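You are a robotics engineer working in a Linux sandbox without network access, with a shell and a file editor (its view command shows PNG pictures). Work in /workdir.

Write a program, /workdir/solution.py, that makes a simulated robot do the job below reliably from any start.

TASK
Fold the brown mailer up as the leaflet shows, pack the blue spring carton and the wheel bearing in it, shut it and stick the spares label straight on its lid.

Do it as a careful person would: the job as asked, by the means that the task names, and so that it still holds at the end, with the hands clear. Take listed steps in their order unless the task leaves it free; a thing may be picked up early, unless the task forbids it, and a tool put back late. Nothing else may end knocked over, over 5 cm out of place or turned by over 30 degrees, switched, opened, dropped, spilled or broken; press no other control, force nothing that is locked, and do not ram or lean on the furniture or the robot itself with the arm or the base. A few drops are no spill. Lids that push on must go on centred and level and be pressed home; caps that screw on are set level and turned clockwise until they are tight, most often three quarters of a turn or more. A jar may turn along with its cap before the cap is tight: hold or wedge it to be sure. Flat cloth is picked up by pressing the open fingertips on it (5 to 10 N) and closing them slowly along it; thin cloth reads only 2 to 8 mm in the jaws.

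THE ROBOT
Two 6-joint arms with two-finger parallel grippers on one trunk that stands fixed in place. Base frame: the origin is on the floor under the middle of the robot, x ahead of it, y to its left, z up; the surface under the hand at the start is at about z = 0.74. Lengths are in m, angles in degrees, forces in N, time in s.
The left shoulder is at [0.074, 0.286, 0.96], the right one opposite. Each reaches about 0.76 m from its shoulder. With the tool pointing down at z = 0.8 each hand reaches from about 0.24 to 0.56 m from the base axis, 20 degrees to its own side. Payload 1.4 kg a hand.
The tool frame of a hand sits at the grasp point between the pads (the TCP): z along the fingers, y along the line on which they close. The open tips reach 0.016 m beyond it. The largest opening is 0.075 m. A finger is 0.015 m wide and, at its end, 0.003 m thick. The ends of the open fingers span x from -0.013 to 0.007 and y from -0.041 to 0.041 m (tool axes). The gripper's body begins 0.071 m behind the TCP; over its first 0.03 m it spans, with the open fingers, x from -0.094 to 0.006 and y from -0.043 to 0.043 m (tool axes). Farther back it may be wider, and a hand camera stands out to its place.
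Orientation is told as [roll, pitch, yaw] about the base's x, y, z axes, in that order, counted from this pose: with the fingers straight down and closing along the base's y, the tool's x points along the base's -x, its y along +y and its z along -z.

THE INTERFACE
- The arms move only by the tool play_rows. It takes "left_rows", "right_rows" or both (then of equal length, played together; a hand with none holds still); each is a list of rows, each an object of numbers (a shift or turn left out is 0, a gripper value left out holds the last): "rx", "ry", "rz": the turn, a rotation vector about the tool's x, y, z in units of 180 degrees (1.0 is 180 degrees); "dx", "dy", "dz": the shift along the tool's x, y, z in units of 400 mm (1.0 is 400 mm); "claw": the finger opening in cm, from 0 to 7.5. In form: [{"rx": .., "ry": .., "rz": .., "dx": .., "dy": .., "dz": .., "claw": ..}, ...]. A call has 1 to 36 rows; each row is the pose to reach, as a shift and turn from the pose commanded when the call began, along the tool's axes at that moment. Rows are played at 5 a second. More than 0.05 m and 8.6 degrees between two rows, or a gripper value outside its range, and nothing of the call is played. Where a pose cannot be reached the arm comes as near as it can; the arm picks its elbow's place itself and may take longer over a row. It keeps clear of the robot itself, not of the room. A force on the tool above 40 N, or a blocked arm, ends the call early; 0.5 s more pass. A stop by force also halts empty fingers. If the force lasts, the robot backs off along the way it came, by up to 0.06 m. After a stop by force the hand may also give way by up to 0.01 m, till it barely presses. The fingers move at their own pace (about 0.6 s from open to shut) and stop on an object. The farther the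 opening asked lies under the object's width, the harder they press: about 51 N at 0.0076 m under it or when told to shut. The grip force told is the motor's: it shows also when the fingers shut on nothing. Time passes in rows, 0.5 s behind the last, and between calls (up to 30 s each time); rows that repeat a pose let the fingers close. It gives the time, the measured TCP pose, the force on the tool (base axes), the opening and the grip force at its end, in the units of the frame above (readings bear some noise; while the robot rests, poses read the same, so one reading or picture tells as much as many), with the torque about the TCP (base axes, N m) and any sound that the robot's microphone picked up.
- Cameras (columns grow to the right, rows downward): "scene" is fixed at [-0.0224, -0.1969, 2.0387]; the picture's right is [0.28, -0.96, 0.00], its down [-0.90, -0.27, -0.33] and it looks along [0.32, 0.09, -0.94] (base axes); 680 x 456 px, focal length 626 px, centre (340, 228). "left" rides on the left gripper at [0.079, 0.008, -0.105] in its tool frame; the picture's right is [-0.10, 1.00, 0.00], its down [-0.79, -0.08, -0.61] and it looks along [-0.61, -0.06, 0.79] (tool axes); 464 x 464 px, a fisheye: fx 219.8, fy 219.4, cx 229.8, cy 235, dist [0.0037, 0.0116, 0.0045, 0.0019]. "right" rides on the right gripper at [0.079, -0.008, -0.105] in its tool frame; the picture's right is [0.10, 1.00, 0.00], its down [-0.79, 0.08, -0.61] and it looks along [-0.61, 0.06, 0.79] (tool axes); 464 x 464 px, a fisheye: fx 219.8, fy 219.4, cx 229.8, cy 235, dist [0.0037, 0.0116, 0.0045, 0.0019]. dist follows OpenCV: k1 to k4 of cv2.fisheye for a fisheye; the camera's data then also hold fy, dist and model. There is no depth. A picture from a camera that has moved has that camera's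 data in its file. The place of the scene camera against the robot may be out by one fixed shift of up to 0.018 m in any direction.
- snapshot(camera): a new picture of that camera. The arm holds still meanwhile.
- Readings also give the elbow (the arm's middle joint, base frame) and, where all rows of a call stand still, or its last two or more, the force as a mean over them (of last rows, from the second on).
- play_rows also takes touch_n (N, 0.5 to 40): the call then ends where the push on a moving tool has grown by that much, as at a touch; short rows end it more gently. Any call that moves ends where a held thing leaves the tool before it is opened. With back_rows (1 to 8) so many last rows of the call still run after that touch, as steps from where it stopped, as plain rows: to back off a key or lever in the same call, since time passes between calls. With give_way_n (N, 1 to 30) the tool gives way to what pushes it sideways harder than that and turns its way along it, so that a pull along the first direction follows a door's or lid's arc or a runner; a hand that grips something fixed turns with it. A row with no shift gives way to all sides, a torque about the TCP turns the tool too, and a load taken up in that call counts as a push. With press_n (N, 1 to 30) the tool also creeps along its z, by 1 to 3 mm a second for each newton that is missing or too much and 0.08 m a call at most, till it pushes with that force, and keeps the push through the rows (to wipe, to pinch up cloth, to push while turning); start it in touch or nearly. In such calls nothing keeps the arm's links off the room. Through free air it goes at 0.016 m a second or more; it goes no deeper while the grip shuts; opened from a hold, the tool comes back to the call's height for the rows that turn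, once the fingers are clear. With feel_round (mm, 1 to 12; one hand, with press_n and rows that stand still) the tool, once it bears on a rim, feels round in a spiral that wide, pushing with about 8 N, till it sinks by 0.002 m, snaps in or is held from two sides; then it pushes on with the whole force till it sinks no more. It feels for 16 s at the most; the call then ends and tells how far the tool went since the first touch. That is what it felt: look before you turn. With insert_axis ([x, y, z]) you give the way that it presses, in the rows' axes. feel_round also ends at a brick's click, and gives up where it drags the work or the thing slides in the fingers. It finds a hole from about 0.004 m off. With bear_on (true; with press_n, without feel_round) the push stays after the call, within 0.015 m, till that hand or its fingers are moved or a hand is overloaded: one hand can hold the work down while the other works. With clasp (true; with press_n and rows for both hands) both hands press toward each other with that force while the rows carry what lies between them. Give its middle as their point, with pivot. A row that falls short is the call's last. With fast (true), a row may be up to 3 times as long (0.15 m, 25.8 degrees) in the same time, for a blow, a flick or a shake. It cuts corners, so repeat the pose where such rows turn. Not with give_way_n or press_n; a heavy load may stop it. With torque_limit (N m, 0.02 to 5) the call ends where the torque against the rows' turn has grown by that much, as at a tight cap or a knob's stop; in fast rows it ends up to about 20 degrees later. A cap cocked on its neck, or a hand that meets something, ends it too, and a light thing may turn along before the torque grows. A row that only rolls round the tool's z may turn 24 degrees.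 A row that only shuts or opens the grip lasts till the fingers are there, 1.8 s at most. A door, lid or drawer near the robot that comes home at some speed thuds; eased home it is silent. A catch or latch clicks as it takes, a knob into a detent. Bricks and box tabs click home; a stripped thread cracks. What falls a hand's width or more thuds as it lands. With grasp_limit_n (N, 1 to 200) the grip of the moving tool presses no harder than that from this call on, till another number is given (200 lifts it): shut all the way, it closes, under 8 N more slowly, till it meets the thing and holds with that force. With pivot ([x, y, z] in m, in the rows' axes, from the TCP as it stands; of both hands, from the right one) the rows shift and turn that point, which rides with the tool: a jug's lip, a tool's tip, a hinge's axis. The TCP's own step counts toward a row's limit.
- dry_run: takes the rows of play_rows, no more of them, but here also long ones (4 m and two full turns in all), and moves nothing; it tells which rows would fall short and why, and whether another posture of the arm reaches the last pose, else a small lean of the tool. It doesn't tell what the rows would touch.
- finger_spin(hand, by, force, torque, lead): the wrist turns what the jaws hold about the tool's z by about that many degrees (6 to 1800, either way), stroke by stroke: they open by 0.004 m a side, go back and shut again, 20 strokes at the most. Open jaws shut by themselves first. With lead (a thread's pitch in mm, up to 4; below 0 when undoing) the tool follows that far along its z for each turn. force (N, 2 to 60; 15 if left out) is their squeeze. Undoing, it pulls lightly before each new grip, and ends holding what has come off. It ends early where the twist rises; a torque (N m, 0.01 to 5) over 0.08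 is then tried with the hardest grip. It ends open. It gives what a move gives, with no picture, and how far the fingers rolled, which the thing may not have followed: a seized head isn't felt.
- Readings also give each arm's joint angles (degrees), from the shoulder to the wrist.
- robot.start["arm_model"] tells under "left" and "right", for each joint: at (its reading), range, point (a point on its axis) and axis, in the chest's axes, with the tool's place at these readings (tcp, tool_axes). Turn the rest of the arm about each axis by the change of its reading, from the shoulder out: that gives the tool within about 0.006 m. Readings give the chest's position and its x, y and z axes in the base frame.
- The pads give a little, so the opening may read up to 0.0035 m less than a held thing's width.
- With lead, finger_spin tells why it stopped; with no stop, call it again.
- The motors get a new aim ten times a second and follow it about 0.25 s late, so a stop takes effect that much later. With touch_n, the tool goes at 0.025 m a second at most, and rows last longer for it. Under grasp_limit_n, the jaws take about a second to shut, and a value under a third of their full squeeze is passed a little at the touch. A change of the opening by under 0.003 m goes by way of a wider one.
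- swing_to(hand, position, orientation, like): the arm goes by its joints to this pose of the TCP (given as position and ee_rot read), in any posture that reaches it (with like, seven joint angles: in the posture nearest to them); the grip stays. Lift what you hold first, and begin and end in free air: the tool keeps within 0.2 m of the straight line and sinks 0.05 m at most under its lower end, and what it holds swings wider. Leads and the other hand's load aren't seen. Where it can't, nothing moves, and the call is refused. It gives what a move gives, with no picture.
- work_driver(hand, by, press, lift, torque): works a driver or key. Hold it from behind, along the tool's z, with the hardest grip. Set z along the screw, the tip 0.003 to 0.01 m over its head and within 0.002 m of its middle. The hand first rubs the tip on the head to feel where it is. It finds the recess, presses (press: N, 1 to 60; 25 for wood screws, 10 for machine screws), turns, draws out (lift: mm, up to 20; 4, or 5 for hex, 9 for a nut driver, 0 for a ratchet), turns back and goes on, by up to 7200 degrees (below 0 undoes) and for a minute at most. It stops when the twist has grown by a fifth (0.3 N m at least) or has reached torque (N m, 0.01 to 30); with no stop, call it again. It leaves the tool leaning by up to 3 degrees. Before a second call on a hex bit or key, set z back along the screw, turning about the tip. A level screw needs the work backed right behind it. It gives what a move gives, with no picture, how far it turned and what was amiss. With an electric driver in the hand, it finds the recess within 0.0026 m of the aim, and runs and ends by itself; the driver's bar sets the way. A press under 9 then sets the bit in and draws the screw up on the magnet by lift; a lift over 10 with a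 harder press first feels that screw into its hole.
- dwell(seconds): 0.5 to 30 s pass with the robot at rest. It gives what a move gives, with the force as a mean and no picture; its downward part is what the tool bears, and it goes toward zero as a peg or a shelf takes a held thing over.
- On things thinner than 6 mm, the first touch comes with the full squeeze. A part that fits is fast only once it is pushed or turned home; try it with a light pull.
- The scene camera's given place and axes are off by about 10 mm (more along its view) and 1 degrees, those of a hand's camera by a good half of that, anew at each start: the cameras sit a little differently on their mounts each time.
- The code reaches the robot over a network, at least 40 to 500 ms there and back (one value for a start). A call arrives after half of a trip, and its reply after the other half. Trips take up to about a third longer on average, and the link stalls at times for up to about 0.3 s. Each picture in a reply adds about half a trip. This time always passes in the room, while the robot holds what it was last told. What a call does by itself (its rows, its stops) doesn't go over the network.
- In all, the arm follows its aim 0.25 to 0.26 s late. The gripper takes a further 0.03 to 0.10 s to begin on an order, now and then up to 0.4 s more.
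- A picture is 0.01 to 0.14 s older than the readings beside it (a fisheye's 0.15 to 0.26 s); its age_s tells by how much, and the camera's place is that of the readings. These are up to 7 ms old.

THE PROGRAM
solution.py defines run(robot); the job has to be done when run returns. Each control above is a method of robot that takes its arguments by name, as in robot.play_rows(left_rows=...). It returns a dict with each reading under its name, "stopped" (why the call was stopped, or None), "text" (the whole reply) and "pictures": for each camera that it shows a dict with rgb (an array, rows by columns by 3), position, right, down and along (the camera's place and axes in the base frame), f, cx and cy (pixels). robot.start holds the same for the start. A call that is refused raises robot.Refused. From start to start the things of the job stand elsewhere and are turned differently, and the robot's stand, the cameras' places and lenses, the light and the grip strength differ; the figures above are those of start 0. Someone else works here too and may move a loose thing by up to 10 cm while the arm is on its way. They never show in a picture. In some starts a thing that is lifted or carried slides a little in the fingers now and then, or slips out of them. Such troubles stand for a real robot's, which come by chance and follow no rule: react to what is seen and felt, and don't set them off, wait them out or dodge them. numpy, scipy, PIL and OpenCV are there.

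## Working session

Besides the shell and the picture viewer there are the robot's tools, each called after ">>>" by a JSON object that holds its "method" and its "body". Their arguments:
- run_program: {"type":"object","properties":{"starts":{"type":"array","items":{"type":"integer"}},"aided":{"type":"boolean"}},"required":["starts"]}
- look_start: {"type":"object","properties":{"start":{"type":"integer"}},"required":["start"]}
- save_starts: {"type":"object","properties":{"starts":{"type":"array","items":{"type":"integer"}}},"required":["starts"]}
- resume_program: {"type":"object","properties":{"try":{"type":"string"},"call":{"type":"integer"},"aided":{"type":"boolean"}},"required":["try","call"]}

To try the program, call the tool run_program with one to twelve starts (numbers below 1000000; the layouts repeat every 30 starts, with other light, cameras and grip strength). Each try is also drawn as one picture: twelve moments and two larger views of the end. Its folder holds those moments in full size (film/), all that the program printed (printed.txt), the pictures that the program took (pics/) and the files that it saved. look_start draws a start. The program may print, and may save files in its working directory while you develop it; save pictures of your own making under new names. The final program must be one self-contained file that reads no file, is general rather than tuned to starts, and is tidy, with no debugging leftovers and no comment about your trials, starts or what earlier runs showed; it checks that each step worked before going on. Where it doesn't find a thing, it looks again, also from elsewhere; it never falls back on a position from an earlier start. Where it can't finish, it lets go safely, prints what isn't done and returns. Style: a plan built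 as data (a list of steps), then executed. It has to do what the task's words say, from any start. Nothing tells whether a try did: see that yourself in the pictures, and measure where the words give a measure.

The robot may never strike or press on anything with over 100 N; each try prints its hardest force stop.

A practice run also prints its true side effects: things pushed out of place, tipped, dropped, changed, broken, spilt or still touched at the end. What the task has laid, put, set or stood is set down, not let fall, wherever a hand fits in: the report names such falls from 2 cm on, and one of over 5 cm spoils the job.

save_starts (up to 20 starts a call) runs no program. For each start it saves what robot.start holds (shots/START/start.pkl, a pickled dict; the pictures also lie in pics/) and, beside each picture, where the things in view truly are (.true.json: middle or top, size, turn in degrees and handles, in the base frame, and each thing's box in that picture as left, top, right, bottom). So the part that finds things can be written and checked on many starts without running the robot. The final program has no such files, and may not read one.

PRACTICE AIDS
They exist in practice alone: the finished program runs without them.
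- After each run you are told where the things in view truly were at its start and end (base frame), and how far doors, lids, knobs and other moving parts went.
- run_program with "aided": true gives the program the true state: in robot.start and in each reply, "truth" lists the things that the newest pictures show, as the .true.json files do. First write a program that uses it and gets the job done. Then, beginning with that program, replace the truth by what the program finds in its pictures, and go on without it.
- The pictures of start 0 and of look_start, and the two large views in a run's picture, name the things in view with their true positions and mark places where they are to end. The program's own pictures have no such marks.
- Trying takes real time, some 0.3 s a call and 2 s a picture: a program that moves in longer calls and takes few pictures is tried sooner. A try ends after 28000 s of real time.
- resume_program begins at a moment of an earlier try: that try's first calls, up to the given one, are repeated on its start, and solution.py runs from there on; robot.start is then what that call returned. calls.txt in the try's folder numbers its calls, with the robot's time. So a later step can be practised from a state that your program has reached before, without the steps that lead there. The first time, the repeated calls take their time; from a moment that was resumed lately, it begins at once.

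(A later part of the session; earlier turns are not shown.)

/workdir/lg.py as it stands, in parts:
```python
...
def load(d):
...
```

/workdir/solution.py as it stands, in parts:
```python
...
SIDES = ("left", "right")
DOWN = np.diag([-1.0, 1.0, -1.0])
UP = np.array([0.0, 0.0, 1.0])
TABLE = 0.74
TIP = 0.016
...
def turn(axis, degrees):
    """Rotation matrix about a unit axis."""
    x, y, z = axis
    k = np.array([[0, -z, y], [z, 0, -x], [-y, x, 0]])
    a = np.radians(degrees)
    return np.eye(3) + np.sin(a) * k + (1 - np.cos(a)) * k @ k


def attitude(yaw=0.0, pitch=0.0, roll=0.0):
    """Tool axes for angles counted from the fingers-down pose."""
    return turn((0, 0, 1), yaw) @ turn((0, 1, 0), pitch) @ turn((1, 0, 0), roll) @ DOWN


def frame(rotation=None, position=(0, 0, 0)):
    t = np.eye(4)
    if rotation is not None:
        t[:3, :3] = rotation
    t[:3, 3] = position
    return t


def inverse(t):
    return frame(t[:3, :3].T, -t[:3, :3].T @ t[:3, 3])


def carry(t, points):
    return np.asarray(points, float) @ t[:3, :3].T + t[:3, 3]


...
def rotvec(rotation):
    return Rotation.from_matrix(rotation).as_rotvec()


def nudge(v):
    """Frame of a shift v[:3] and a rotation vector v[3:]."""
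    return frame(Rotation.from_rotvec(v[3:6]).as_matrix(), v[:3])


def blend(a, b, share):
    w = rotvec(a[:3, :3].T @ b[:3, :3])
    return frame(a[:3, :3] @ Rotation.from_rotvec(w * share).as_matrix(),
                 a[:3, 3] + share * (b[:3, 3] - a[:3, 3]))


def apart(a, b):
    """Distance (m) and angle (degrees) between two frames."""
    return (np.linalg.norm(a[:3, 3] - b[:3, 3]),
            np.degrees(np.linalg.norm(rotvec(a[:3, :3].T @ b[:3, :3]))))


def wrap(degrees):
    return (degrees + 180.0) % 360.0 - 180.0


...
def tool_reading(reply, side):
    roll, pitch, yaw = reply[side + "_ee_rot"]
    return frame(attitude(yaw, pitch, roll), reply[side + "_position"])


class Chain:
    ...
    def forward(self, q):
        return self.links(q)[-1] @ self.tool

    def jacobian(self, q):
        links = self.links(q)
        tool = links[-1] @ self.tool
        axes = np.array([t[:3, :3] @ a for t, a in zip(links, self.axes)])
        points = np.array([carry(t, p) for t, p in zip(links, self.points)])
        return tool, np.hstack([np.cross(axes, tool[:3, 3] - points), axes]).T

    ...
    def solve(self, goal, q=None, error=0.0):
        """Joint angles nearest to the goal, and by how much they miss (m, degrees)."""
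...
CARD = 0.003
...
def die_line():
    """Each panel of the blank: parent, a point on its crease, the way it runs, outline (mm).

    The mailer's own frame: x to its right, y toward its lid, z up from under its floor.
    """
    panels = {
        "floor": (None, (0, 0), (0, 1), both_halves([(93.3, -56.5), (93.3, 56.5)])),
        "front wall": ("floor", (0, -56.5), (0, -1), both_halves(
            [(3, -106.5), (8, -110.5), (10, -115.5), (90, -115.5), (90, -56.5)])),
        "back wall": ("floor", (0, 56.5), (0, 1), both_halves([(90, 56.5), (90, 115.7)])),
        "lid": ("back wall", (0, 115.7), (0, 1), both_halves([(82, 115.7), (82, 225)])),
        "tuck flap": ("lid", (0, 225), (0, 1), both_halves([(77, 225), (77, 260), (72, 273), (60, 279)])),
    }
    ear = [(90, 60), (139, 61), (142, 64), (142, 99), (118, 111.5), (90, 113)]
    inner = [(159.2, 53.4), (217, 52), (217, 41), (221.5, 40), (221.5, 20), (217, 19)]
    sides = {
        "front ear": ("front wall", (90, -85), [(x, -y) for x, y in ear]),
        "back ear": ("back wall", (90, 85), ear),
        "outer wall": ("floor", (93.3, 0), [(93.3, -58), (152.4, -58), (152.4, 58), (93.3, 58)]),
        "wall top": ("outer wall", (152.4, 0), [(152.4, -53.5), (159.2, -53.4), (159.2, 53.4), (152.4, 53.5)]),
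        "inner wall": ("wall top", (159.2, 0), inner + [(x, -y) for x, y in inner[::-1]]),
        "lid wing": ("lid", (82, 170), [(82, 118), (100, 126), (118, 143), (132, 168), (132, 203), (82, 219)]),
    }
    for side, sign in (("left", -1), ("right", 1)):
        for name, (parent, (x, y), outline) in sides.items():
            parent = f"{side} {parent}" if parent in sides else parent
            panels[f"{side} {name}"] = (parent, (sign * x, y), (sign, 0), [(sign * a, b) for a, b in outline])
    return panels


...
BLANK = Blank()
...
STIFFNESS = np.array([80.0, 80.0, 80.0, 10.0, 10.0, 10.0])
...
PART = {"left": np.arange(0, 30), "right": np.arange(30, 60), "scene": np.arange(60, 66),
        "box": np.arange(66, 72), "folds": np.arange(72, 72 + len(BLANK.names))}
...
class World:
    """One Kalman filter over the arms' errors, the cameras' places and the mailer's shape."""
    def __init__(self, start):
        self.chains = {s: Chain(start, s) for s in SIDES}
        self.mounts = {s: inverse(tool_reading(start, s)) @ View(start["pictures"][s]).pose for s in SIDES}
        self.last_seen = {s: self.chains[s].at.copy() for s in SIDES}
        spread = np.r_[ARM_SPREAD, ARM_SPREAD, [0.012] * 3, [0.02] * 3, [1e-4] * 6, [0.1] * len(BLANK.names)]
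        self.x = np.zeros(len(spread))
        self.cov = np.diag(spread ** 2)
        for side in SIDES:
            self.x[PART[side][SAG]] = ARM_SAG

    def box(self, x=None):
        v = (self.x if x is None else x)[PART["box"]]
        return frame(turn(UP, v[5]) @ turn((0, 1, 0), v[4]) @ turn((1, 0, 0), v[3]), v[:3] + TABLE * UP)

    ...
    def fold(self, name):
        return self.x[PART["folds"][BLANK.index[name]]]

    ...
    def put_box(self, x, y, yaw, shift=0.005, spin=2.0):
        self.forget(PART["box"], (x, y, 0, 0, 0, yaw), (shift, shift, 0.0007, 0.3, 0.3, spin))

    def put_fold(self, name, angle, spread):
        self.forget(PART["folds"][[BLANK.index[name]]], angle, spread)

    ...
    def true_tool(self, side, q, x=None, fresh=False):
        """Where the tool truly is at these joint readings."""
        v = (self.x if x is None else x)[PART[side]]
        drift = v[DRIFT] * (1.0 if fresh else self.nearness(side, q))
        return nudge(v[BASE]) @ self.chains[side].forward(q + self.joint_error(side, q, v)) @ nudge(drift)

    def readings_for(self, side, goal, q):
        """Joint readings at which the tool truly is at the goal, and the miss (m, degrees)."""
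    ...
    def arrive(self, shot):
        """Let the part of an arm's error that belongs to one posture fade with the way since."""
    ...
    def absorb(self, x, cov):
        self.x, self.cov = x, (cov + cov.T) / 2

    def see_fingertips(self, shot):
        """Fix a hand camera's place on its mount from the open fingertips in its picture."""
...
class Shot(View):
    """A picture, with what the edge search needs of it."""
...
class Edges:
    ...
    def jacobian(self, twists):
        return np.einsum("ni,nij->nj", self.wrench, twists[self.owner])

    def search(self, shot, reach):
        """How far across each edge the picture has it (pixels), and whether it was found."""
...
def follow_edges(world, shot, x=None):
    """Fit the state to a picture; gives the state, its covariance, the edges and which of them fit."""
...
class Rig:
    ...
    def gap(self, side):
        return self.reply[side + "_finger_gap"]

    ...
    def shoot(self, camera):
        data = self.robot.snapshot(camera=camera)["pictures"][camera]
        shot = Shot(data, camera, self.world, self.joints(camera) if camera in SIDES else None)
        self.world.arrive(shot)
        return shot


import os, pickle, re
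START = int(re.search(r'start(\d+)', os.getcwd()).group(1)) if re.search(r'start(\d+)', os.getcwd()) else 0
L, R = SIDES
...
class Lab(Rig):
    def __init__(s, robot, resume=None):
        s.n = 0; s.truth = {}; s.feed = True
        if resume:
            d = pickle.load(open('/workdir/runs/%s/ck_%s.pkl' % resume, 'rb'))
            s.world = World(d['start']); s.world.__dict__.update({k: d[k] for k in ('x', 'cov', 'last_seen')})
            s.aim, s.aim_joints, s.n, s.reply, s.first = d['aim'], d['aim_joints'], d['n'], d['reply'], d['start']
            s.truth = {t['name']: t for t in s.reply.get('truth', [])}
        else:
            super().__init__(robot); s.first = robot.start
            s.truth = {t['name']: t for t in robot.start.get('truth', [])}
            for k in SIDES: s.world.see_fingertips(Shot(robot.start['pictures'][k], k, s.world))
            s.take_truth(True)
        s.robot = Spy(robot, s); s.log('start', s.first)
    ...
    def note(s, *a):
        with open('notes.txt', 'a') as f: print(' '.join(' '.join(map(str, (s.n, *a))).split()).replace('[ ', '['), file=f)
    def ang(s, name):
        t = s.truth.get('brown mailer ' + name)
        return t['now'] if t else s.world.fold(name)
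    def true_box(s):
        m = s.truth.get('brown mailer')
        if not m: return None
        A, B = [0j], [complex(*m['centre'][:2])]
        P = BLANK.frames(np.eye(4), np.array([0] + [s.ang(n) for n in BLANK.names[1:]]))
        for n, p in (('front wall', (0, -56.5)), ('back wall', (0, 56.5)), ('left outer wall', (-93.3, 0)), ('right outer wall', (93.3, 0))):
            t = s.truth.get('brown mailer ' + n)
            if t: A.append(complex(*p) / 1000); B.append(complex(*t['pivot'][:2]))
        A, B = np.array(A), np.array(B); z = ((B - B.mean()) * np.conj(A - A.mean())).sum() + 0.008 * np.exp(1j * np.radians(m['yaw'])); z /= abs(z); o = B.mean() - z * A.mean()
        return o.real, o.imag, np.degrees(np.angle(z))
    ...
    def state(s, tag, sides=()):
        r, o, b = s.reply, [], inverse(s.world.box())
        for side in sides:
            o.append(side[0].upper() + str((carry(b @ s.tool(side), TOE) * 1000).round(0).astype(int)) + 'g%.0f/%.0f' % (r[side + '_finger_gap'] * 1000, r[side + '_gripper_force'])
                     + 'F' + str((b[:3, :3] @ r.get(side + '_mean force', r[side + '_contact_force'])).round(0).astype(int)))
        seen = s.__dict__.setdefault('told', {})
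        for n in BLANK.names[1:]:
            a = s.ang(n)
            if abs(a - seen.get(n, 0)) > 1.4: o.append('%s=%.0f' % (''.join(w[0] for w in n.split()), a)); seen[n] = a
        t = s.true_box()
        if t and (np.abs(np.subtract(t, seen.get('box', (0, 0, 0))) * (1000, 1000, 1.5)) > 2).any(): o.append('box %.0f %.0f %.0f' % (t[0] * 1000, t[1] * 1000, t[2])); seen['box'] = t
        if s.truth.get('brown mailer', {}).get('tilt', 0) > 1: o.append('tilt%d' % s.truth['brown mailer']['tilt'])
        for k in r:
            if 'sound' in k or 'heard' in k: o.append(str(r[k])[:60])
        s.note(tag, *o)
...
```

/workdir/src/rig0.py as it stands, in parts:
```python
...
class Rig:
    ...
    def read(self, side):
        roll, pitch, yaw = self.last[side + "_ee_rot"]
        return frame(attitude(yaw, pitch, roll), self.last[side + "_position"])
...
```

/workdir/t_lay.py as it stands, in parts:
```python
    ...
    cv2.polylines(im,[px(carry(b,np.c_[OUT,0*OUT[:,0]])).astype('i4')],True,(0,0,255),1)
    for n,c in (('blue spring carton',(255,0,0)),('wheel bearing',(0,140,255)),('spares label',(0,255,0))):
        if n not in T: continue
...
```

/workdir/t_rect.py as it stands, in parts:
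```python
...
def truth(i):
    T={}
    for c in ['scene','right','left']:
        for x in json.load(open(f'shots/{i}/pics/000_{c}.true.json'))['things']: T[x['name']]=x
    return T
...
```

```bash
cd /workdir; cat > src/clear.py <<'E'


# ------------------------------------------------------------ room for the arms

def hand_balls():
    """Balls that fill a shut hand (x, y, z, radius), and the finger that each rides on (or 0)."""
    balls = []
    for finger in (-1, 1):
        for z in (14, 6, -4, -16, -30, -44, -57):
            radius = 1.5 + 0.125 * (16 - z)
            for x in np.linspace(6 - radius, radius - 2 - 0.77 * (16 - z), 2 if z > -10 else 3):
                balls.append((x, finger * radius, z, radius, finger))
        balls.append((-84, finger * 10, -64, 10, finger))
    balls += [(x, y, -80, 12, 0) for x in (-82, -56, -31, -6) for y in (-37, -12, 12, 37)]
    balls += [(-44, 0, -115, 31, 0), (-44, 0, -142, 31, 0), (-44, 0, -168, 38, 0)]
    balls += [(15, 0, -130, 8, 0), (40, 0, -123, 8, 0), (62, 0, -117, 8, 0), (86, 0, -112, 22, 0)]
    balls = np.array(balls, float)
    return balls[:, :3] / 1000, balls[:, 3] / 1000, balls[:, 4]


HAND_CENTRES, HAND_RADII, HAND_FINGER = hand_balls()
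ARM_RADII = np.array([0.036, 0.036, 0.042, 0.036, 0.036, 0.042, 0.048, 0.055])


def arm_balls(chain, q, tool, gap):
    """Centres and radii of the balls that fill a hand and its forearm."""
    links = chain.links(q)
    elbow, knuckle = carry(links[2], chain.points[2]), carry(links[3], chain.points[3])
    wrist = carry(tool, chain.wrist)
    outward = np.cross(links[3][:3, :3] @ chain.axes[3] * chain.senses[3], wrist - knuckle) / chain.lengths[2]
    arm = [wrist - 0.05 * outward, (wrist + knuckle) / 2 - 0.04 * outward, *np.linspace(knuckle, elbow, 6)]
    hand = carry(tool, HAND_CENTRES + np.outer(HAND_FINGER, (0, gap / 2, 0)))
    return np.vstack([hand, arm]), np.r_[HAND_RADII, ARM_RADII]


class Block:
    """A box-shaped thing in the room."""

    def __init__(self, name, pose, size):
        self.name, self.pose, self.size = name, pose, np.asarray(size, float)

    def distance(self, points):
        out = np.abs((points - self.pose[:3, 3]) @ self.pose[:3, :3]) - self.size / 2
        return np.linalg.norm(np.maximum(out, 0), axis=-1) + np.minimum(out.max(-1), 0)


def panel_blocks(frames):
    blocks = []
    for name, outline, placed in zip(BLANK.names, BLANK.outlines, frames):
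        low, high = outline.min(0), outline.max(0)
        blocks.append(Block(name, placed @ frame(None, (*(low + high) / 2, CARD / 2)), (*high - low, CARD)))
    return blocks


TRUNK = Block("trunk", frame(None, (0.0, 0.0, 0.6)), (0.36, 0.9, 0.66))
TOP = Block("table", frame(None, (0.6, 0.0, TABLE - 0.05)), (2.0, 3.0, 0.1))
E
cat > src/rig.py <<'E'


# ---------------------------------------------------------- moving the hands

class Spot:
    """Where a hand is to be, what it pushes with there, and how far it is open."""

    def __init__(self, pose, point=(0, 0, TIP), force=(0, 0, 0), claw=None):
        self.pose, self.point, self.force, self.claw = pose, np.asarray(point, float), np.asarray(force, float), claw


def other(side):
    return SIDES[1 - SIDES.index(side)]


class Rig:
    """The two arms and the cameras, commanded in true places."""

    def __init__(self, robot):
        self.robot, self.reply = robot, robot.start
        self.world = World(robot.start)
        self.aim = {s: self.joints(s) for s in SIDES}
        self.things = {}

    def joints(self, side):
        return self.world.chains[side].solve(tool_reading(self.reply, side))

    def tool(self, side):
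        return self.world.true_tool(side, self.joints(side))

    def gap(self, side):
        return self.reply[side + "_finger_gap"]

    def command(self, side, spot):
        """Joint aims that put the hand on the spot, leaning into the spot's force."""
        q = self.world.readings_for(side, spot.pose)
        wrench = np.r_[spot.force, np.cross(spot.pose[:3, :3] @ spot.point, spot.force)]
        return q + np.degrees(self.world.chains[side].jacobian(q)[1].T @ wrench / STIFFNESS)

    def balls(self, side, q=None, gap=None):
        q = self.joints(side) if q is None else q
        return arm_balls(self.world.chains[side], q, self.world.true_tool(side, q), self.gap(side) if gap is None else gap)

    def room(self, balls, mate, panels, working=False, spare=()):
        """The least distance from an arm to anything else, and to what. Working fingers may touch."""
        centres, radii = balls
        beyond = np.r_[HAND_FINGER == 0, np.ones(len(ARM_RADII), bool)] if working else slice(None)
        gaps = {b.name: (b.distance(centres) - radii)[beyond].min() for b in (TOP, *panels)}
        gaps.update({b.name: (b.distance(centres) - radii).min() for b in self.things.values()})
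        gaps["trunk"] = (TRUNK.distance(centres) - radii)[:-4].min()
        gaps["other arm"] = (np.linalg.norm(centres[:, None] - mate[0], axis=-1) - radii[:, None] - mate[1]).min() - 0.01
        return min((gap, name) for name, gap in gaps.items() if name not in spare)

    def margin(self, side, spots, mate=None, panels=None, spare=()):
        """How well a hand can work at these spots (m of room, a joint's degree as 2 mm), and what limits it."""
        mate = self.balls(other(side)) if mate is None else mate
        panels = panel_blocks(self.world.panels()) if panels is None else panels
        worst, gap, chain = (1.0, ""), self.gap(side), self.world.chains[side]
        for spot in spots:
            gap = gap if spot.claw is None else spot.claw
            q, aim = self.world.readings_for(side, spot.pose), self.command(side, spot)
            slack = np.minimum(chain.slack(q), chain.slack(aim)) - (0, 0, 12, 0, 10, 0)
            worst = min(worst, (slack.min() * 0.002, f"joint {slack.argmin() + 1}"),
                        self.room(self.balls(side, q, gap), mate, panels, True, spare))
            if spot.force.any():
                centres, radii = self.balls(side, aim, gap)
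                worst = min(worst, ((TRUNK.distance(centres) - radii)[:-4].min(), "trunk"))
        return worst

    def rows(self, side, aims, step, swing, by_joints=False):
        """Rows through joint aims (each with its opening), at most step (m) and swing (degrees) apart."""
        chain, q, out = self.world.chains[side], self.aim[side], []
        for goal, claw in aims:
            goal = np.clip(goal, chain.limits[:, 0] + 1, chain.limits[:, 1] - 1)
            pose, end = chain.forward(q), chain.forward(goal)
            count = max(1, int(np.ceil(max(np.divide(apart(pose, end), (step, swing))))))
            while True:
                shares = np.arange(1, count + 1) / count
                poses = [chain.forward(q + s * (goal - q)) if by_joints else blend(pose, end, s) for s in shares]
                if all(d < min(0.049, 1.2 * step) and a < 8.4 for d, a in map(apart, [pose] + poses, poses)):
                    break
                count += 1
            out += [(p, claw) for p in poses]
            q = goal
        return out

    def play(self, paths, rest=1, **options):
        """Play rows for one hand or both; tells whether all of them were reached."""
        count = max(map(len, paths.values())) + rest
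        paths = {s: rows + rows[-1:] * (count - len(rows)) for s, rows in paths.items()}
        for first in range(0, count, 36):
            call = {}
            for side, rows in paths.items():
                call[side + "_rows"] = []
                for pose, claw in rows[first:first + 36]:
                    change = inverse(self.world.chains[side].forward(self.aim[side])) @ pose
                    values = (*change[:3, 3] / 0.4, *rotvec(change[:3, :3]) / np.pi)
                    row = dict(zip(("dx", "dy", "dz", "rx", "ry", "rz"), map(float, values)))
                    call[side + "_rows"].append(row if claw is None else {**row, "claw": float(claw) * 100})
            self.reply = self.robot.play_rows(**call, **options)
            whole = True
            for side, rows in paths.items():
                short = self.reply["stopped"] or any(k.startswith(side + " hand out of reach") for k in self.reply)
                self.aim[side] = self.joints(side) if short else self.world.chains[side].solve(rows[first:first + 36][-1][0])
                whole = whole and not short
            if not whole:
                return False
        return True

    def path(self, side, spots, step=0.03, swing=7.0):
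        return self.rows(side, [(self.command(side, s), s.claw) for s in spots], step, swing)

    def move(self, side, spots, step=0.03, swing=7.0, rest=1, **options):
        return self.play({side: self.path(side, spots, step, swing)}, rest, **options)

    def route(self, side, goal, gap):
        """Joint postures that lead a hand through free air to the goal, or None."""
        chain, start = self.world.chains[side], self.joints(side)
        mate, panels = self.balls(other(side)), panel_blocks(self.world.panels())

        def room(q):
            return self.room(self.balls(side, q, gap), mate, panels)[0]

        ends = [(chain.forward(q), room(q)) for q in (start, goal)]

        def free(a, b):
            for share in np.linspace(0, 1, int(np.abs(b - a).max() / 3) + 2)[1:]:
                q = a + share * (b - a)
                need = min(0.03, *(r - 0.002 + 0.25 * apart(pose, chain.forward(q))[0] for pose, r in ends))
                if room(q) < need:
                    return False
            return True

        def raised(q, lift, draw):
            pose = chain.forward(q)
            q = chain.solve(frame(None, lift * UP - draw * pose[:3, 2]) @ pose)
            return np.clip(q, chain.limits[:, 0] + 4, chain.limits[:, 1] - 4)

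        if free(start, goal):
            return [goal]
        ways = [(lift, draw) for lift in (0.0, 0.04, 0.09, 0.16, 0.24) for draw in (0.0, 0.05, 0.11)]
        outs = [q for q in (raised(start, *w) for w in ways) if free(start, q)]
        ins = [q for q in (raised(goal, *w) for w in ways) if free(q, goal)]
        home = chain.solve(parking(side))
        for via in ([], [raised((start + home) / 2, 0.1, 0)], [home]):
            for legs in sorted(([a, *via, b] for a in outs for b in ins),
                               key=lambda legs: np.abs(np.diff([start, *legs, goal], axis=0)).sum())[:60]:
                if all(map(free, legs, legs[1:])):
                    return legs + [goal]
        return None

    def travel(self, side, spot, rest=2, **options):
        """Take a hand to a spot through free air."""
        gap = max(self.gap(side), spot.claw or 0)
        legs = self.route(side, self.command(side, spot), gap)
        if legs is None:
            return False
        return self.play({side: self.rows(side, [(q, spot.claw) for q in legs], 0.04, 8.0, True)}, rest, **options)

    def shoot(self, camera):
        shot = Shot(self.robot.snapshot(camera=camera)["pictures"][camera], camera, self.world)
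        self.world.arrive(shot)
        return shot


def parking(side):
    sign = 1 if side == "left" else -1
    return frame(attitude(40 * sign, -15, 0), (0.33, 0.5 * sign, 0.96))
E
cat > src/lab.py <<'E'


import os, pickle, re
START = int(re.search(r'start(\d+)', os.getcwd()).group(1)) if re.search(r'start(\d+)', os.getcwd()) else 0
V = START // 30
L, R = SIDES
TOE = (0.005, 0, TIP)
def cs(a): return np.cos(np.radians(a)), np.sin(np.radians(a))
class Fail(Exception): pass
class Spy:
    def __init__(s, robot, lab): s.r, s.lab, s.start, s.Refused = robot, lab, robot.start, robot.Refused
    def __getattr__(s, name):
        def call(**kw):
            r = getattr(s.r, name)(**kw); s.lab.n += 1
            if name != 'dry_run': s.lab.log(name, r)
            if 'truth' in r: s.lab.truth = {t['name']: t for t in r['truth']}
            return r
        return call
class Lab(Rig):
    def __init__(s, robot, resume=None):
        s.n = 0; s.truth = {}; s.feed = True; s.strict = True
        if resume:
            d = pickle.load(open('/workdir/runs/%s/ck_%s.pkl' % resume, 'rb'))
            s.world = World(d['start']); s.world.__dict__.update({k: d[k] for k in ('x', 'cov', 'last_seen')})
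            s.aim, s.n, s.reply, s.first = d['aim'], d['n'], d['reply'], d['start']; s.things = {k: Block(k, *v) for k, v in d['things'].items()}
            s.truth = {t['name']: t for t in s.reply.get('truth', [])}
        else:
            super().__init__(robot); s.first = robot.start
            s.truth = {t['name']: t for t in robot.start.get('truth', [])}
            for k in SIDES: s.world.see_fingertips(Shot(robot.start['pictures'][k], k, s.world))
            s.take_truth(True)
        s.robot = Spy(robot, s); s.log('start', s.first)
    def check(s, name):
        w = s.world
        pickle.dump(dict(start=s.first, x=w.x, cov=w.cov, last_seen=w.last_seen, aim=s.aim, n=s.n, reply=s.reply, things={k: (b.pose, b.size) for k, b in s.things.items()}), open('ck_%s.pkl' % name, 'wb'))
        s.note('CHECK', name)
    def log(s, what, r):
        d = dict(r); d.update(what=what, n=s.n, x=s.world.x.copy(), cov=s.world.cov.astype('f4') if what == 'snapshot' else None, last_seen=dict(s.world.last_seen), aim=dict(s.aim))
        with open('log.pkl', 'ab') as f: pickle.dump(d, f)
    def note(s, *a):
        with open('notes.txt', 'a') as f: print(' '.join(' '.join(map(str, (s.n, *a))).split()).replace('[ ', '['), file=f)
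    def ang(s, name):
        t = s.truth.get('brown mailer ' + name)
        return t['now'] if t else s.world.fold(name)
    def true_box(s):
        m = s.truth.get('brown mailer')
        if not m: return None
        A, B = [0j], [complex(*m['centre'][:2])]
        for n, p in (('front wall', (0, -56.5)), ('back wall', (0, 56.5)), ('left outer wall', (-93.3, 0)), ('right outer wall', (93.3, 0))):
            t = s.truth.get('brown mailer ' + n)
            if t: A.append(complex(*p) / 1000); B.append(complex(*t['pivot'][:2]))
        A, B = np.array(A), np.array(B); z = ((B - B.mean()) * np.conj(A - A.mean())).sum() + 0.008 * np.exp(1j * np.radians(m['yaw'])); z /= abs(z); o = B.mean() - z * A.mean()
        return o.real, o.imag, np.degrees(np.angle(z))
    def take_truth(s, force=False):
        w = s.world; b = s.true_box()
        for n in BLANK.names[1:]:
            if 'brown mailer ' + n in s.truth: w.put_fold(n, s.ang(n), 0.3)
        if b and (force or np.hypot(*(w.x[PART['box']][:2] - b[:2])) > 0.002 or abs(wrap(w.x[PART['box']][5] - b[2])) > 1): w.put_box(*b, 0.001, 0.4)
        for k, n in (('carton', 'blue spring carton'), ('bearing', 'wheel bearing')):
            if n in s.truth: t = s.truth[n]; s.things[k] = Block(k, frame(turn(UP, t['yaw']), t['centre']), t['size'])
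        if 'spares label' in s.truth and 'feeder' not in s.things:
            t = s.truth['spares label']; Rm = turn(UP, t['yaw']); s.things['feeder'] = Block('feeder', frame(Rm, np.array(t['centre']) + Rm @ (0, 0.038, -0.0375)), (0.12, 0.118, 0.075))
    def play(s, paths, rest=1, tag=None, **kw):
        ok = super().play(paths, rest, **kw)
        for k in s.reply:
            if 'reach' in k or 'stopped ' in k: s.note('!!', k[:10], s.reply[k][:70])
        if s.feed: s.take_truth()
        if tag or not ok: s.state(tag, list(paths))
        if not ok and s.strict: raise Fail('short')
        return ok
    def move(s, side, spots, *a, spare=(), **kw):
        m = s.margin(side, spots, spare=spare)
        if m[0] < 0.001: s.note('TIGHT', side[0], '%.0f' % (m[0] * 1000), m[1])
        if m[0] < -0.004 and 'joint' in m[1] and s.strict: raise Fail('reach')
        return super().move(side, spots, *a, **kw)
    def travel(s, side, spot, *a, **kw):
        m = s.margin(side, [spot])
        if m[0] < 0.001: s.note('TIGHT goal', side[0], '%.0f' % (m[0] * 1000), m[1])
        if not super().travel(side, spot, *a, **kw): raise Fail('no route')
        return True
    def park(s, side, claw=None): s.travel(side, Spot(parking(side), claw=claw), rest=0)
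    def dwell(s, t): s.reply = s.robot.dwell(seconds=t); s.take_truth(); s.state('dwell')
    def state(s, tag, sides=()):
        r, o, b = s.reply, [], inverse(s.world.box())
        for side in sides:
            o.append(side[0].upper() + str((carry(b @ s.tool(side), TOE) * 1000).round(0).astype(int)) + 'g%.0f/%.0f' % (r[side + '_finger_gap'] * 1000, r[side + '_gripper_force'])
                     + 'F' + str((b[:3, :3] @ r.get(side + '_mean force', r[side + '_contact_force'])).round(0).astype(int)))
        seen = s.__dict__.setdefault('told', {})
        for n in BLANK.names[1:]:
            a = s.ang(n)
            if abs(a - seen.get(n, 0)) > 1.4: o.append('%s=%.0f' % (''.join(w[0] for w in n.split()), a)); seen[n] = a
        t = s.true_box()
        if t and (np.abs(np.subtract(t, seen.get('box', (0, 0, 0))) * (1000, 1000, 1.5)) > 2).any(): o.append('box %.0f %.0f %.0f' % (t[0] * 1000, t[1] * 1000, t[2])); seen['box'] = t
        if s.truth.get('brown mailer', {}).get('tilt', 0) > 1: o.append('tilt%d' % s.truth['brown mailer']['tilt'])
        for k in r:
            if 'sound' in k or 'heard' in k: o.append(str(r[k])[:60])
        s.note(tag, *o)
    def look(s, side):
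        sh = s.shoot(side); w = s.world
        if s.feed: s.take_truth()
        before = w.x.copy(); x, cov, e, ok = follow_edges(w, sh)
        if ok.sum() > 25: w.absorb(x, cov)
        if side in SIDES:
            d = [(inverse(w.box(v)) @ w.true_tool(side, sh.joints, v, True))[:3, 3] for v in (before, x)]
            s.note('look', side[0], ok.sum(), len(ok), ((d[1] - d[0]) * 1000).round(0).astype(int))
        return sh
    def slow(s, side, spots, step=0.005, swing=2.5, **kw): return s.move(side, spots, step, swing, **kw)
    def both(s, a, b, step=0.03, swing=7, **kw): return s.play({L: s.path(L, a, step, swing), R: s.path(R, b, step, swing)}, **kw)
    def up(s, side, dz, claw=None, back=0):
        T = s.tool(side); return Spot(frame(None, (dz * UP - back * T[:3, 2]) / 1000) @ T, claw=None if claw is None else claw / 1000)
class Site:
    """u outward from a crease, v along it away from the camera, z up (mm). flip=1: outer finger is the tool's +y."""
    def __init__(s, x, name, flip=None, pitch=-18, side=None):
        k = BLANK.index[name]; s.x, s.name, s.pitch, s.fixed = x, name, pitch, None
        s.g = flip if flip else int(np.sign((x.world.box()[:3, :3] @ BLANK.runs[k])[1]))
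        left = s.g * BLANK.runs[k]; s.local = frame(np.c_[np.cross(left, UP), left, UP], BLANK.pivots[k] * (1, 1, 0))
    def freeze(s): s.fixed = s.x.world.box()
    def __call__(s, u, v, z, lean=0, pitch=None, yaw=0, finger=0, gap=0, force=(0, 0, 0), claw=None, toe=0.004, depth=TIP):
        F = (s.x.world.box() if s.fixed is None else s.fixed) @ s.local; g = s.g
        Rm = turn(UP, g * yaw) @ turn((1, 0, 0), -g * lean) @ turn((0, 1, 0), s.pitch if pitch is None else pitch) @ DOWN
        point = np.array([toe, g * finger * gap / 2000, depth])
        return Spot(F @ frame(Rm, np.array([v, g * u, z]) / 1000 - Rm @ point), point, F[:3, :3] @ (force[1], g * force[0], force[2]), None if claw is None else claw / 1000)
    def on(s, th, r, v=0, lean=None, off=0, **kw):
        c, n = cs(th); return s(r * c + off * n, v, 1.5 + r * n - off * c, 90 - th if lean is None else lean, **kw)
def prise(x, side, S, v, edge, rolls, press=19, squeeze=15):
    inner = edge + 6 - 74
    def sp(dz, roll, g, f=0, claw=None): return S(inner, v, 3 + dz, -roll, finger=-1, gap=g, force=(0, 0, -f), claw=claw)
    x.travel(side, sp(14, -3.5, 74, claw=74)); x.look(side)
    x.slow(side, [sp(0, -3.5, 74), sp(0, -3.5, 74, press)], step=.006, tag='down')
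    x.move(side, [sp(0, -3.5, 70, press, 0)], rest=4, grasp_limit_n=squeeze, tag='shut')
    for roll in rolls:
        x.slow(side, [sp(0, roll, x.gap(side) * 1000, np.interp(roll, (8, 45), (press, 14)))], step=.012, swing=5, rest=0, tag='roll%d' % roll)
        if x.gap(side) < 0.03: x.move(side, [x.up(side, 40, 74)]); raise Fail('prise')
    x.slow(side, [x.up(side, 3, 74), x.up(side, 3, 74, 12), x.up(side, 10, 74, 45)], step=.015, tag='open')
def force_of(x, side, point=TOE):
    ch = x.world.chains[side]; q = x.joints(side); T, J = ch.jacobian(q); tau = np.radians(x.aim[side] - q) * STIFFNESS
    A = J[:3].T + np.cross(J[3:].T, T[:3, :3] @ point); W = 1 / np.array([.4, .6, .5, .08, .06, .06])
    return (x.world.box()[:3, :3].T @ np.linalg.lstsq(A * W[:, None], tau * W, rcond=None)[0]).round(1)
def run(robot):
    x = Lab(robot, RESUME(START) if 'RESUME' in globals() else None)
    try: job(x)
    except Fail as e: x.note('FAIL', e)
    x.look('scene')
E
cat > mk.sh <<'E'
MODS="core tips mailer world sight clear rig lab"
cd /workdir; for m in $MODS "$@"; do cat src/$m.py; done > solution.py; python -m py_compile solution.py
E
cat > fake.py <<'E'
"""Offline dry run of solution.py: ideal arm, static truth, no pictures.  python fake.py START [run ck]"""
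import sys,os,pickle,glob,json,numpy as np
st=int(sys.argv[1]); d='/workdir/v/fake_start%d'%st; os.makedirs(d,exist_ok=True)
for f in glob.glob(d+'/*'): os.remove(f)
os.chdir(d); G={}; exec(compile(open('/workdir/solution.py').read(),'solution','exec'),G); globals().update(G)
start=pickle.load(open('/workdir/shots/%d/start.pkl'%(st%30),'rb')); T={}
for a in glob.glob('/workdir/shots/%d/**/*.true.json'%(st%30),recursive=True):
    j=json.load(open(a)); j=j if isinstance(j,list) else j.get('things',j)
    for t in j: T[t['name']]=t
start['truth']=list(T.values())
class Robot:
    Refused=Exception
    def __init__(s): s.start=start; s.r=None; s.t=0
    def play_rows(s,**kw):
        x=LAB[0]; r=dict(x.reply); r.pop('truth',None); r['stopped']=None
        for side in SIDES:
            rows=kw.get(side+'_rows')
            if not rows: continue
            a=rows[-1]; P=x.world.chains[side].forward(x.aim[side])@nudge(np.array([a['dx']*.4,a['dy']*.4,a['dz']*.4,a['rx']*np.pi,a['ry']*np.pi,a['rz']*np.pi]))
            P=x.world.chains[side].forward(LAST.get(side,x.world.chains[side].solve(P)))
            r[side+'_position']=P[:3,3]; r[side+'_ee_rot']=Rotation.from_matrix(P[:3,:3]@DOWN).as_euler('xyz',degrees=True)
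            c=[b['claw'] for b in rows if 'claw' in b]
            if c: r[side+'_finger_gap']=c[-1]/100 if c[-1]>0 or 'grasp_limit_n' not in kw or kw['grasp_limit_n']>20 else 0.065
            if c and c[-1]==0 and 'grasp_limit_n' not in kw and .06<x.gap(side)<.07: r[side+'_finger_gap']=x.gap(side)
        s.t+=.2*len(kw.get('left_rows') or kw['right_rows'])+.8
        return r
    def dwell(s,seconds): return LAB[0].reply
    def dry_run(s,**kw): return {'text':''}
LAB=[]; LAST={}
o=Lab.__init__
def init(s,*a): o(s,*a); LAB.append(s); s.truth={}
Lab.__init__=init; Lab.look=lambda s,k:None; Lab.shoot=lambda s,k:None; Lab.log=lambda *a:None; Lab.state=lambda s,tag,*a:s.note(tag,*[k[0] for k in (a[0] if a else ())]) if '-v' in sys.argv else None
c=Rig.command
def command(s,side,spot): LAST[side]=s.world.readings_for(side,spot.pose); return c(s,side,spot)
Rig.command=command; G['FAKE']=True
rb=Robot(); G['run'](rb); print(open('notes.txt').read() if os.path.exists('notes.txt') else '', 'sim s ~',round(rb.t),'calls',LAB[0].n)
E
cat > src/x8.py <<'E'
FAKE=False
def probe(x):
    out=[]
    for y in (-0.05,0.1,0.25,0.4):
      for z in (0.75,0.85):
        for yaw,pitch in ((0,0),(0,-35),(90,-20)):
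            ch=x.world.chains[L]; rows=[]; xs=np.arange(0.42,0.1,-0.01); P=[frame(attitude(yaw,pitch,0),(a,y,z)) for a in xs]
            for p in P:
                c=inverse(ch.forward(x.aim[L]))@p; rows.append(dict(zip(("dx","dy","dz","rx","ry","rz"),map(float,(*c[:3,3]/0.4,*rotvec(c[:3,:3])/np.pi)))))
            r=x.robot.dry_run(left_rows=rows); out.append((y,z,yaw,pitch,r['text']))
    pickle.dump(out,open('probe.pkl','wb'))
def job(x):
    x.park(R)
    if V==1: probe(x)
    n='tuck flap'; S=Site(x,n)
    prise(x,L,S,0,54,(12,25,40))
    if FAKE: x.world.put_fold(n,20,1)
    th=x.ang(n); lean=min(50,90-th)
    x.travel(L,S.on(th+3,70,lean=lean,claw=36)); x.look(L); S.freeze()
    x.slow(L,[S.on(th+5,45,lean=lean),S.on(90-lean,24)],step=.012,tag='in')
    x.move(L,[S.on(90-lean,24,claw=0)],rest=4,grasp_limit_n=30,tag='grip')
    at=90-lean
    for th,hold in ((60,0),(90,0),(90,8),(110,0),(130,0),(150,0),(150,8)) if V==0 else ((120,0),(120,0),(155,0)):
        x.move(L,[S.on(t,24,claw=0) for t in np.linspace(at,th,int(abs(th-at)/7)+2)[1:]],rest=2,tag='to%d'%th)
        if hold: x.dwell(hold)
        x.slow(L,[S.on(th,24,off=-1.5,finger=-1,gap=g,claw=g) for g in (15,30,45,60)],step=.012,rest=3,tag='let')
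        if th>=155 or (th==150 and hold): break
        x.slow(L,[S.on(th,24,off=-1.5,finger=-1,gap=g,claw=g) for g in (45,30,15)]+[S.on(th,24,claw=0)],step=.012,rest=2,tag='regrip'); at=th
    x.dwell(10)
    x.slow(L,[x.up(L,0,None,20),x.up(L,30,None,50)],step=.012,tag='up')
    x.dwell(20)
E
sh mk.sh x8; time python fake.py 5; python fake.py 35
```

```text
2 TIGHT l -11 trunk
3 TIGHT l -11 trunk
34 TIGHT l -8 joint 4
34 FAIL reach
 sim s ~ 66 calls 34
26 TIGHT l -11 trunk
27 TIGHT l -11 trunk
44 TIGHT l -24 joint 4
44 FAIL reach
 sim s ~ 45 calls 44
real	0m1.357s
user	0m1.336s
sys	0m0.084s
```

```bash
cd /workdir; python - <<'E'
s=open('src/x8.py').read()
s=s.replace("    th=x.ang(n); lean=min(50,90-th)\n","""    th=x.ang(n); lean=min(50,90-th)
    def score(p):
        S.pitch=p; return x.margin(L,[S.on(t,24,claw=0) for t in (40,90,130,155)],spare=[n]),p
    m,S.pitch=max(map(score,range(-50,0,5))); x.note(m,S.pitch)
""")
open('src/x8.py','w').write(s)
E
sh mk.sh x8; python fake.py 5; python fake.py 35
```

```text
2 TIGHT l -11 trunk
3 TIGHT l -11 trunk
8 (np.float64(0.002653124193556523), 'back wall') -20
34 TIGHT l -4 joint 4
34 FAIL reach
 sim s ~ 66 calls 34
26 TIGHT l -11 trunk
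27 TIGHT l -11 trunk
32 (np.float64(0.002653124193556523), 'back wall') -20
44 TIGHT l -20 joint 4
44 FAIL reach
 sim s ~ 45 calls 44
```

```bash
cd /workdir; sed -i 's/for t in (40,90,130,155)\],spare=\[n\])/for t in (40,90,130,152)]+[S.on(152,24,off=-1.5,finger=-1,gap=60,claw=60)],spare=[n])/; s/(155,0))/(152,0))/; s/th>=155/th>=152/' src/x8.py; sh mk.sh x8; python fake.py 5; python fake.py 35
```

```text
2 TIGHT l -11 trunk
3 TIGHT l -11 trunk
8 (np.float64(0.00982038757341681), 'back wall') -15
34 TIGHT l -15 joint 4
34 FAIL reach
 sim s ~ 66 calls 34
26 TIGHT l -11 trunk
27 TIGHT l -11 trunk
32 (np.float64(0.00982038757341681), 'back wall') -15
44 TIGHT l -21 joint 4
44 FAIL reach
 sim s ~ 44 calls 44
```

```bash
cd /workdir; python - <<'E'
s=open('src/x8.py').read()
s=s.replace("x.slow(L,[x.up(L,0,None,20),x.up(L,30,None,50)],step=.012,tag='up')","x.slow(L,[S.on(t,r,claw=74) for t,r in ((135,34),(115,45),(100,90))],step=.015,swing=6,tag='up')")
open('src/x8.py','w').write(s)
E
sh mk.sh x8; python fake.py 5; python fake.py 35
```

```text
2 TIGHT l -11 trunk
3 TIGHT l -11 trunk
8 (np.float64(0.00982038757341681), 'back wall') -15
 sim s ~ 69 calls 36
26 TIGHT l -11 trunk
27 TIGHT l -11 trunk
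32 (np.float64(0.00982038757341681), 'back wall') -15
 sim s ~ 48 calls 46
```

>>> {"method": "run_program", "body": {"starts": [5,35], "aided": true}}

```text
start 5: the program ran to its end; ended at 20 s after 10 calls; force stops 0; side effects: none; picture: runs/012_start5/film.png
truly, at the start (base frame, m): brown mailer middle [0.385, 0.005, 0.741], turned 9.0 degrees; blue spring carton middle [0.534, 0.252, 0.749], turned 119.0 degrees; brown mailer inside top [0.384, 0.008, 0.743], turned 9.0 degrees; wheel bearing middle [0.501, 0.423, 0.748], turned -44.0 degrees; spares label middle [0.414, -0.232, 0.815], turned -107.0 degrees; brown mailer left front ear middle [0.285, -0.097, 0.741], turned to -0.0 degrees (shut 90.0, open 0.0); brown mailer left outer wall middle [0.263, -0.015, 0.741], turned to -0.0 degrees (shut 90.0, open 0.0); brown mailer left wall top middle [0.231, -0.02, 0.741], turned to -0.0 degrees (shut 90.0, open 0.0); brown mailer left inner wall middle [0.199, -0.025, 0.741], turned to -0.0 degrees (shut 90.0, open 0.0); brown mailer front wall middle [0.398, -0.08, 0.741], turned to 0.0 degrees (shut 90.0, open 0.0); brown mailer left back ear middle [0.258, 0.07, 0.741], turned to 0.0 degrees (shut 90.0, open 0.0); label feeder middle [0.45, -0.243, 0.777], turned -107.0 degrees; brown mailer back wall middle [0.371, 0.09, 0.741], turned to -0.0 degrees (shut 90.0, open 0.0); brown mailer tuck flap middle [0.345, 0.253, 0.741], turned to -0.0 degrees (shut 90.0, open 0.0); brown mailer right front ear middle [0.511, -0.061, 0.741], turned to -0.0 degrees (shut 90.0, open 0.0); brown mailer left lid wing middle [0.255, 0.157, 0.741], turned to 0.0 degrees (shut 90.0, open 0.0)
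truly, at the end (base frame, m): brown mailer middle [0.384, 0.006, 0.742], turned 10.0 degrees; blue spring carton middle [0.534, 0.252, 0.749], turned 119.0 degrees; brown mailer inside top [0.383, 0.01, 0.743], turned 10.0 degrees; wheel bearing middle [0.501, 0.423, 0.748], turned -44.0 degrees; spares label middle [0.414, -0.232, 0.815], turned -107.0 degrees; brown mailer tuck flap middle [0.342, 0.253, 0.746], turned to 10.7 degrees (shut 90.0, open 0.0); brown mailer lid middle [0.355, 0.174, 0.742], turned to -0.0 degrees (shut 90.0, open 0.0); brown mailer right lid wing middle [0.457, 0.192, 0.742], turned to 0.1 degrees (shut 90.0, open 0.0); brown mailer left lid wing middle [0.253, 0.158, 0.742], turned to 0.2 degrees (shut 90.0, open 0.0); brown mailer back wall middle [0.369, 0.091, 0.742], turned to -0.0 degrees (shut 90.0, open 0.0); brown mailer right back ear middle [0.483, 0.109, 0.742], turned to 0.1 degrees (shut 90.0, open 0.0); brown mailer left back ear middle [0.256, 0.071, 0.742], turned to 0.1 degrees (shut 90.0, open 0.0); brown mailer right outer wall middle [0.505, 0.027, 0.742], turned to -0.0 degrees (shut 90.0, open 0.0); brown mailer left outer wall middle [0.262, -0.014, 0.742], turned to 0.0 degrees (shut 90.0, open 0.0); brown mailer right wall top middle [0.537, 0.032, 0.742], turned to 0.0 degrees (shut 90.0, open 0.0); brown mailer left wall top middle [0.23, -0.02, 0.742], turned to -0.0 degrees (shut 90.0, open 0.0)
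truly, parts that move: brown mailer left front ear turns from 90 (shut) to 0 (open) degrees: -0 at the start, -0 to -0 on the way, -0 at the end; brown mailer left outer wall turns from 90 (shut) to 0 (open) degrees: -0 at the start, -0 to -0 on the way, 0 at the end; brown mailer left wall top turns from 90 (shut) to 0 (open) degrees: -0 at the start, -0 to -0 on the way, -0 at the end; brown mailer left inner wall turns from 90 (shut) to 0 (open) degrees: -0 at the start, -0 to -0 on the way, -0 at the end; brown mailer front wall turns from 90 (shut) to 0 (open) degrees: 0 at the start, 0 to 0 on the way, 0 at the end; brown mailer left back ear turns from 90 (shut) to 0 (open) degrees: 0 at the start, 0 to 0.1 on the way, 0.1 at the end; brown mailer back wall turns from 90 (shut) to 0 (open) degrees: -0 at the start, -0 to -0 on the way, -0 at the end; brown mailer tuck flap turns from 90 (shut) to 0 (open) degrees: -0 at the start, -0 to 23.2 on the way, 10.7 at the end

start 35: the program ran to its end; ended at 25 s after 34 calls; force stops 0; side effects: none; picture: runs/012_start35/film.png
truly, at the start (base frame, m): brown mailer middle [0.385, 0.005, 0.741], turned 9.0 degrees; blue spring carton middle [0.534, 0.252, 0.749], turned 119.0 degrees; brown mailer inside top [0.384, 0.008, 0.743], turned 9.0 degrees; wheel bearing middle [0.501, 0.423, 0.748], turned -44.0 degrees; spares label middle [0.414, -0.232, 0.815], turned -107.0 degrees; brown mailer left outer wall middle [0.263, -0.015, 0.741], turned to -0.0 degrees (shut 90.0, open 0.0); brown mailer left front ear middle [0.285, -0.097, 0.741], turned to -0.0 degrees (shut 90.0, open 0.0); brown mailer left wall top middle [0.231, -0.02, 0.741], turned to -0.0 degrees (shut 90.0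, open 0.0); brown mailer left inner wall middle [0.199, -0.025, 0.741], turned to -0.0 degrees (shut 90.0, open 0.0); brown mailer front wall middle [0.398, -0.08, 0.741], turned to 0.0 degrees (shut 90.0, open 0.0); brown mailer left back ear middle [0.258, 0.07, 0.741], turned to 0.0 degrees (shut 90.0, open 0.0); brown mailer left lid wing middle [0.255, 0.157, 0.741], turned to 0.0 degrees (shut 90.0, open 0.0); brown mailer lid middle [0.357, 0.173, 0.741], turned to -0.0 degrees (shut 90.0, open 0.0); brown mailer tuck flap middle [0.345, 0.253, 0.741], turned to -0.0 degrees (shut 90.0, open 0.0); brown mailer back wall middle [0.371, 0.09, 0.741], turned to -0.0 degrees (shut 90.0, open 0.0); brown mailer right lid wing middle [0.46, 0.19, 0.741], turned to 0.0 degrees (shut 90.0, open 0.0)
truly, at the end (base frame, m): brown mailer middle [0.385, -0.007, 0.742], turned 10.0 degrees; blue spring carton middle [0.534, 0.252, 0.749], turned 119.0 degrees; brown mailer inside top [0.384, -0.003, 0.743], turned 10.0 degrees; wheel bearing middle [0.501, 0.423, 0.748], turned -44.0 degrees; spares label middle [0.414, -0.232, 0.815], turned -107.0 degrees; brown mailer tuck flap middle [0.343, 0.241, 0.745], turned to 7.0 degrees (shut 90.0, open 0.0); brown mailer lid middle [0.356, 0.161, 0.742], turned to -0.0 degrees (shut 90.0, open 0.0); brown mailer left lid wing middle [0.254, 0.145, 0.742], turned to 0.3 degrees (shut 90.0, open 0.0); brown mailer right lid wing middle [0.458, 0.179, 0.742], turned to 0.3 degrees (shut 90.0, open 0.0); brown mailer back wall middle [0.37, 0.078, 0.742], turned to 0.0 degrees (shut 90.0, open 0.0); brown mailer left back ear middle [0.257, 0.058, 0.742], turned to 0.0 degrees (shut 90.0, open 0.0); brown mailer right back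 ear middle [0.484, 0.096, 0.742], turned to 0.1 degrees (shut 90.0, open 0.0); brown mailer left outer wall middle [0.263, -0.027, 0.742], turned to -0.0 degrees (shut 90.0, open 0.0); brown mailer right outer wall middle [0.506, 0.014, 0.742], turned to 0.0 degrees (shut 90.0, open 0.0); brown mailer left wall top middle [0.231, -0.033, 0.742], turned to 0.0 degrees (shut 90.0, open 0.0); brown mailer right wall top middle [0.538, 0.019, 0.742], turned to -0.0 degrees (shut 90.0, open 0.0)
truly, parts that move: brown mailer left outer wall turns from 90 (shut) to 0 (open) degrees: -0 at the start, -0 to 0.1 on the way, -0 at the end; brown mailer left front ear turns from 90 (shut) to 0 (open) degrees: -0 at the start, -0 to -0 on the way, -0 at the end; brown mailer left wall top turns from 90 (shut) to 0 (open) degrees: -0 at the start, -0 to -0 on the way, 0 at the end; brown mailer left inner wall turns from 90 (shut) to 0 (open) degrees: -0 at the start, -0 to -0 on the way, -0 at the end; brown mailer front wall turns from 90 (shut) to 0 (open) degrees: 0 at the start, 0 to 0 on the way, 0 at the end; brown mailer left back ear turns from 90 (shut) to 0 (open) degrees: 0 at the start, 0 to 0 on the way, 0 at the end; brown mailer left lid wing turns from 90 (shut) to 0 (open) degrees: 0 at the start, 0 to 0.3 on the way, 0.3 at the end; brown mailer lid turns from 90 (shut) to 0 (open) degrees: -0 at the start, -0.1 to -0 on the way, -0 at the end
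```

```bash
cd /workdir; cat runs/012_start5/notes.txt runs/012_start35/notes.txt; python - <<'E'
import pickle
P=pickle.load(open('/workdir/runs/012_start35/probe.pkl','rb')); print(P[0][4][:500])
E
```

```text
3 look l 129 160 [3 2 -1]
3 TIGHT l -12 trunk
4 down L[-5 251 -1]g74/0F[0 -3 20] box 385 5 9
4 TIGHT l -12 trunk
5 shut L[-3 247 0]g67/12F[0 0 18] box 384 8 9
6 roll12 L[-4 243 8]g64/9F[1 1 15] tf=18
7 roll25 L[-3 240 13]g57/0F[1 1 11] tf=23
8 roll40 L[-5 228 8]g28/0F[-1 3 9] tf=11
9 FAIL prise
27 look l 120 158 [2 2 -1]
27 TIGHT l -12 trunk
28 down L[-4 251 0]g75/0F[-1 -2 18] box 385 5 9
28 TIGHT l -11 trunk
29 shut L[-4 247 0]g66/9F[0 0 19] box 384 8 9
30 roll12 L[-3 246 7]g57/10F[0 1 18] tf=17
31 roll25 L[-7 241 9]g38/0F[3 1 8] tf=7
32 roll40 L[-9 225 -1]g0/1F[-1 3 8]
33 FAIL prise
left hand would fall short: row 18, 19, 20, 21, 22, 23, 24, 25, 26, 27, 28, 29, 30, 31, 32 (row 18: the arm would meet the robot's body; short by 0.006 m and 0.0 degrees; no clear posture reaches the last pose from here)
```

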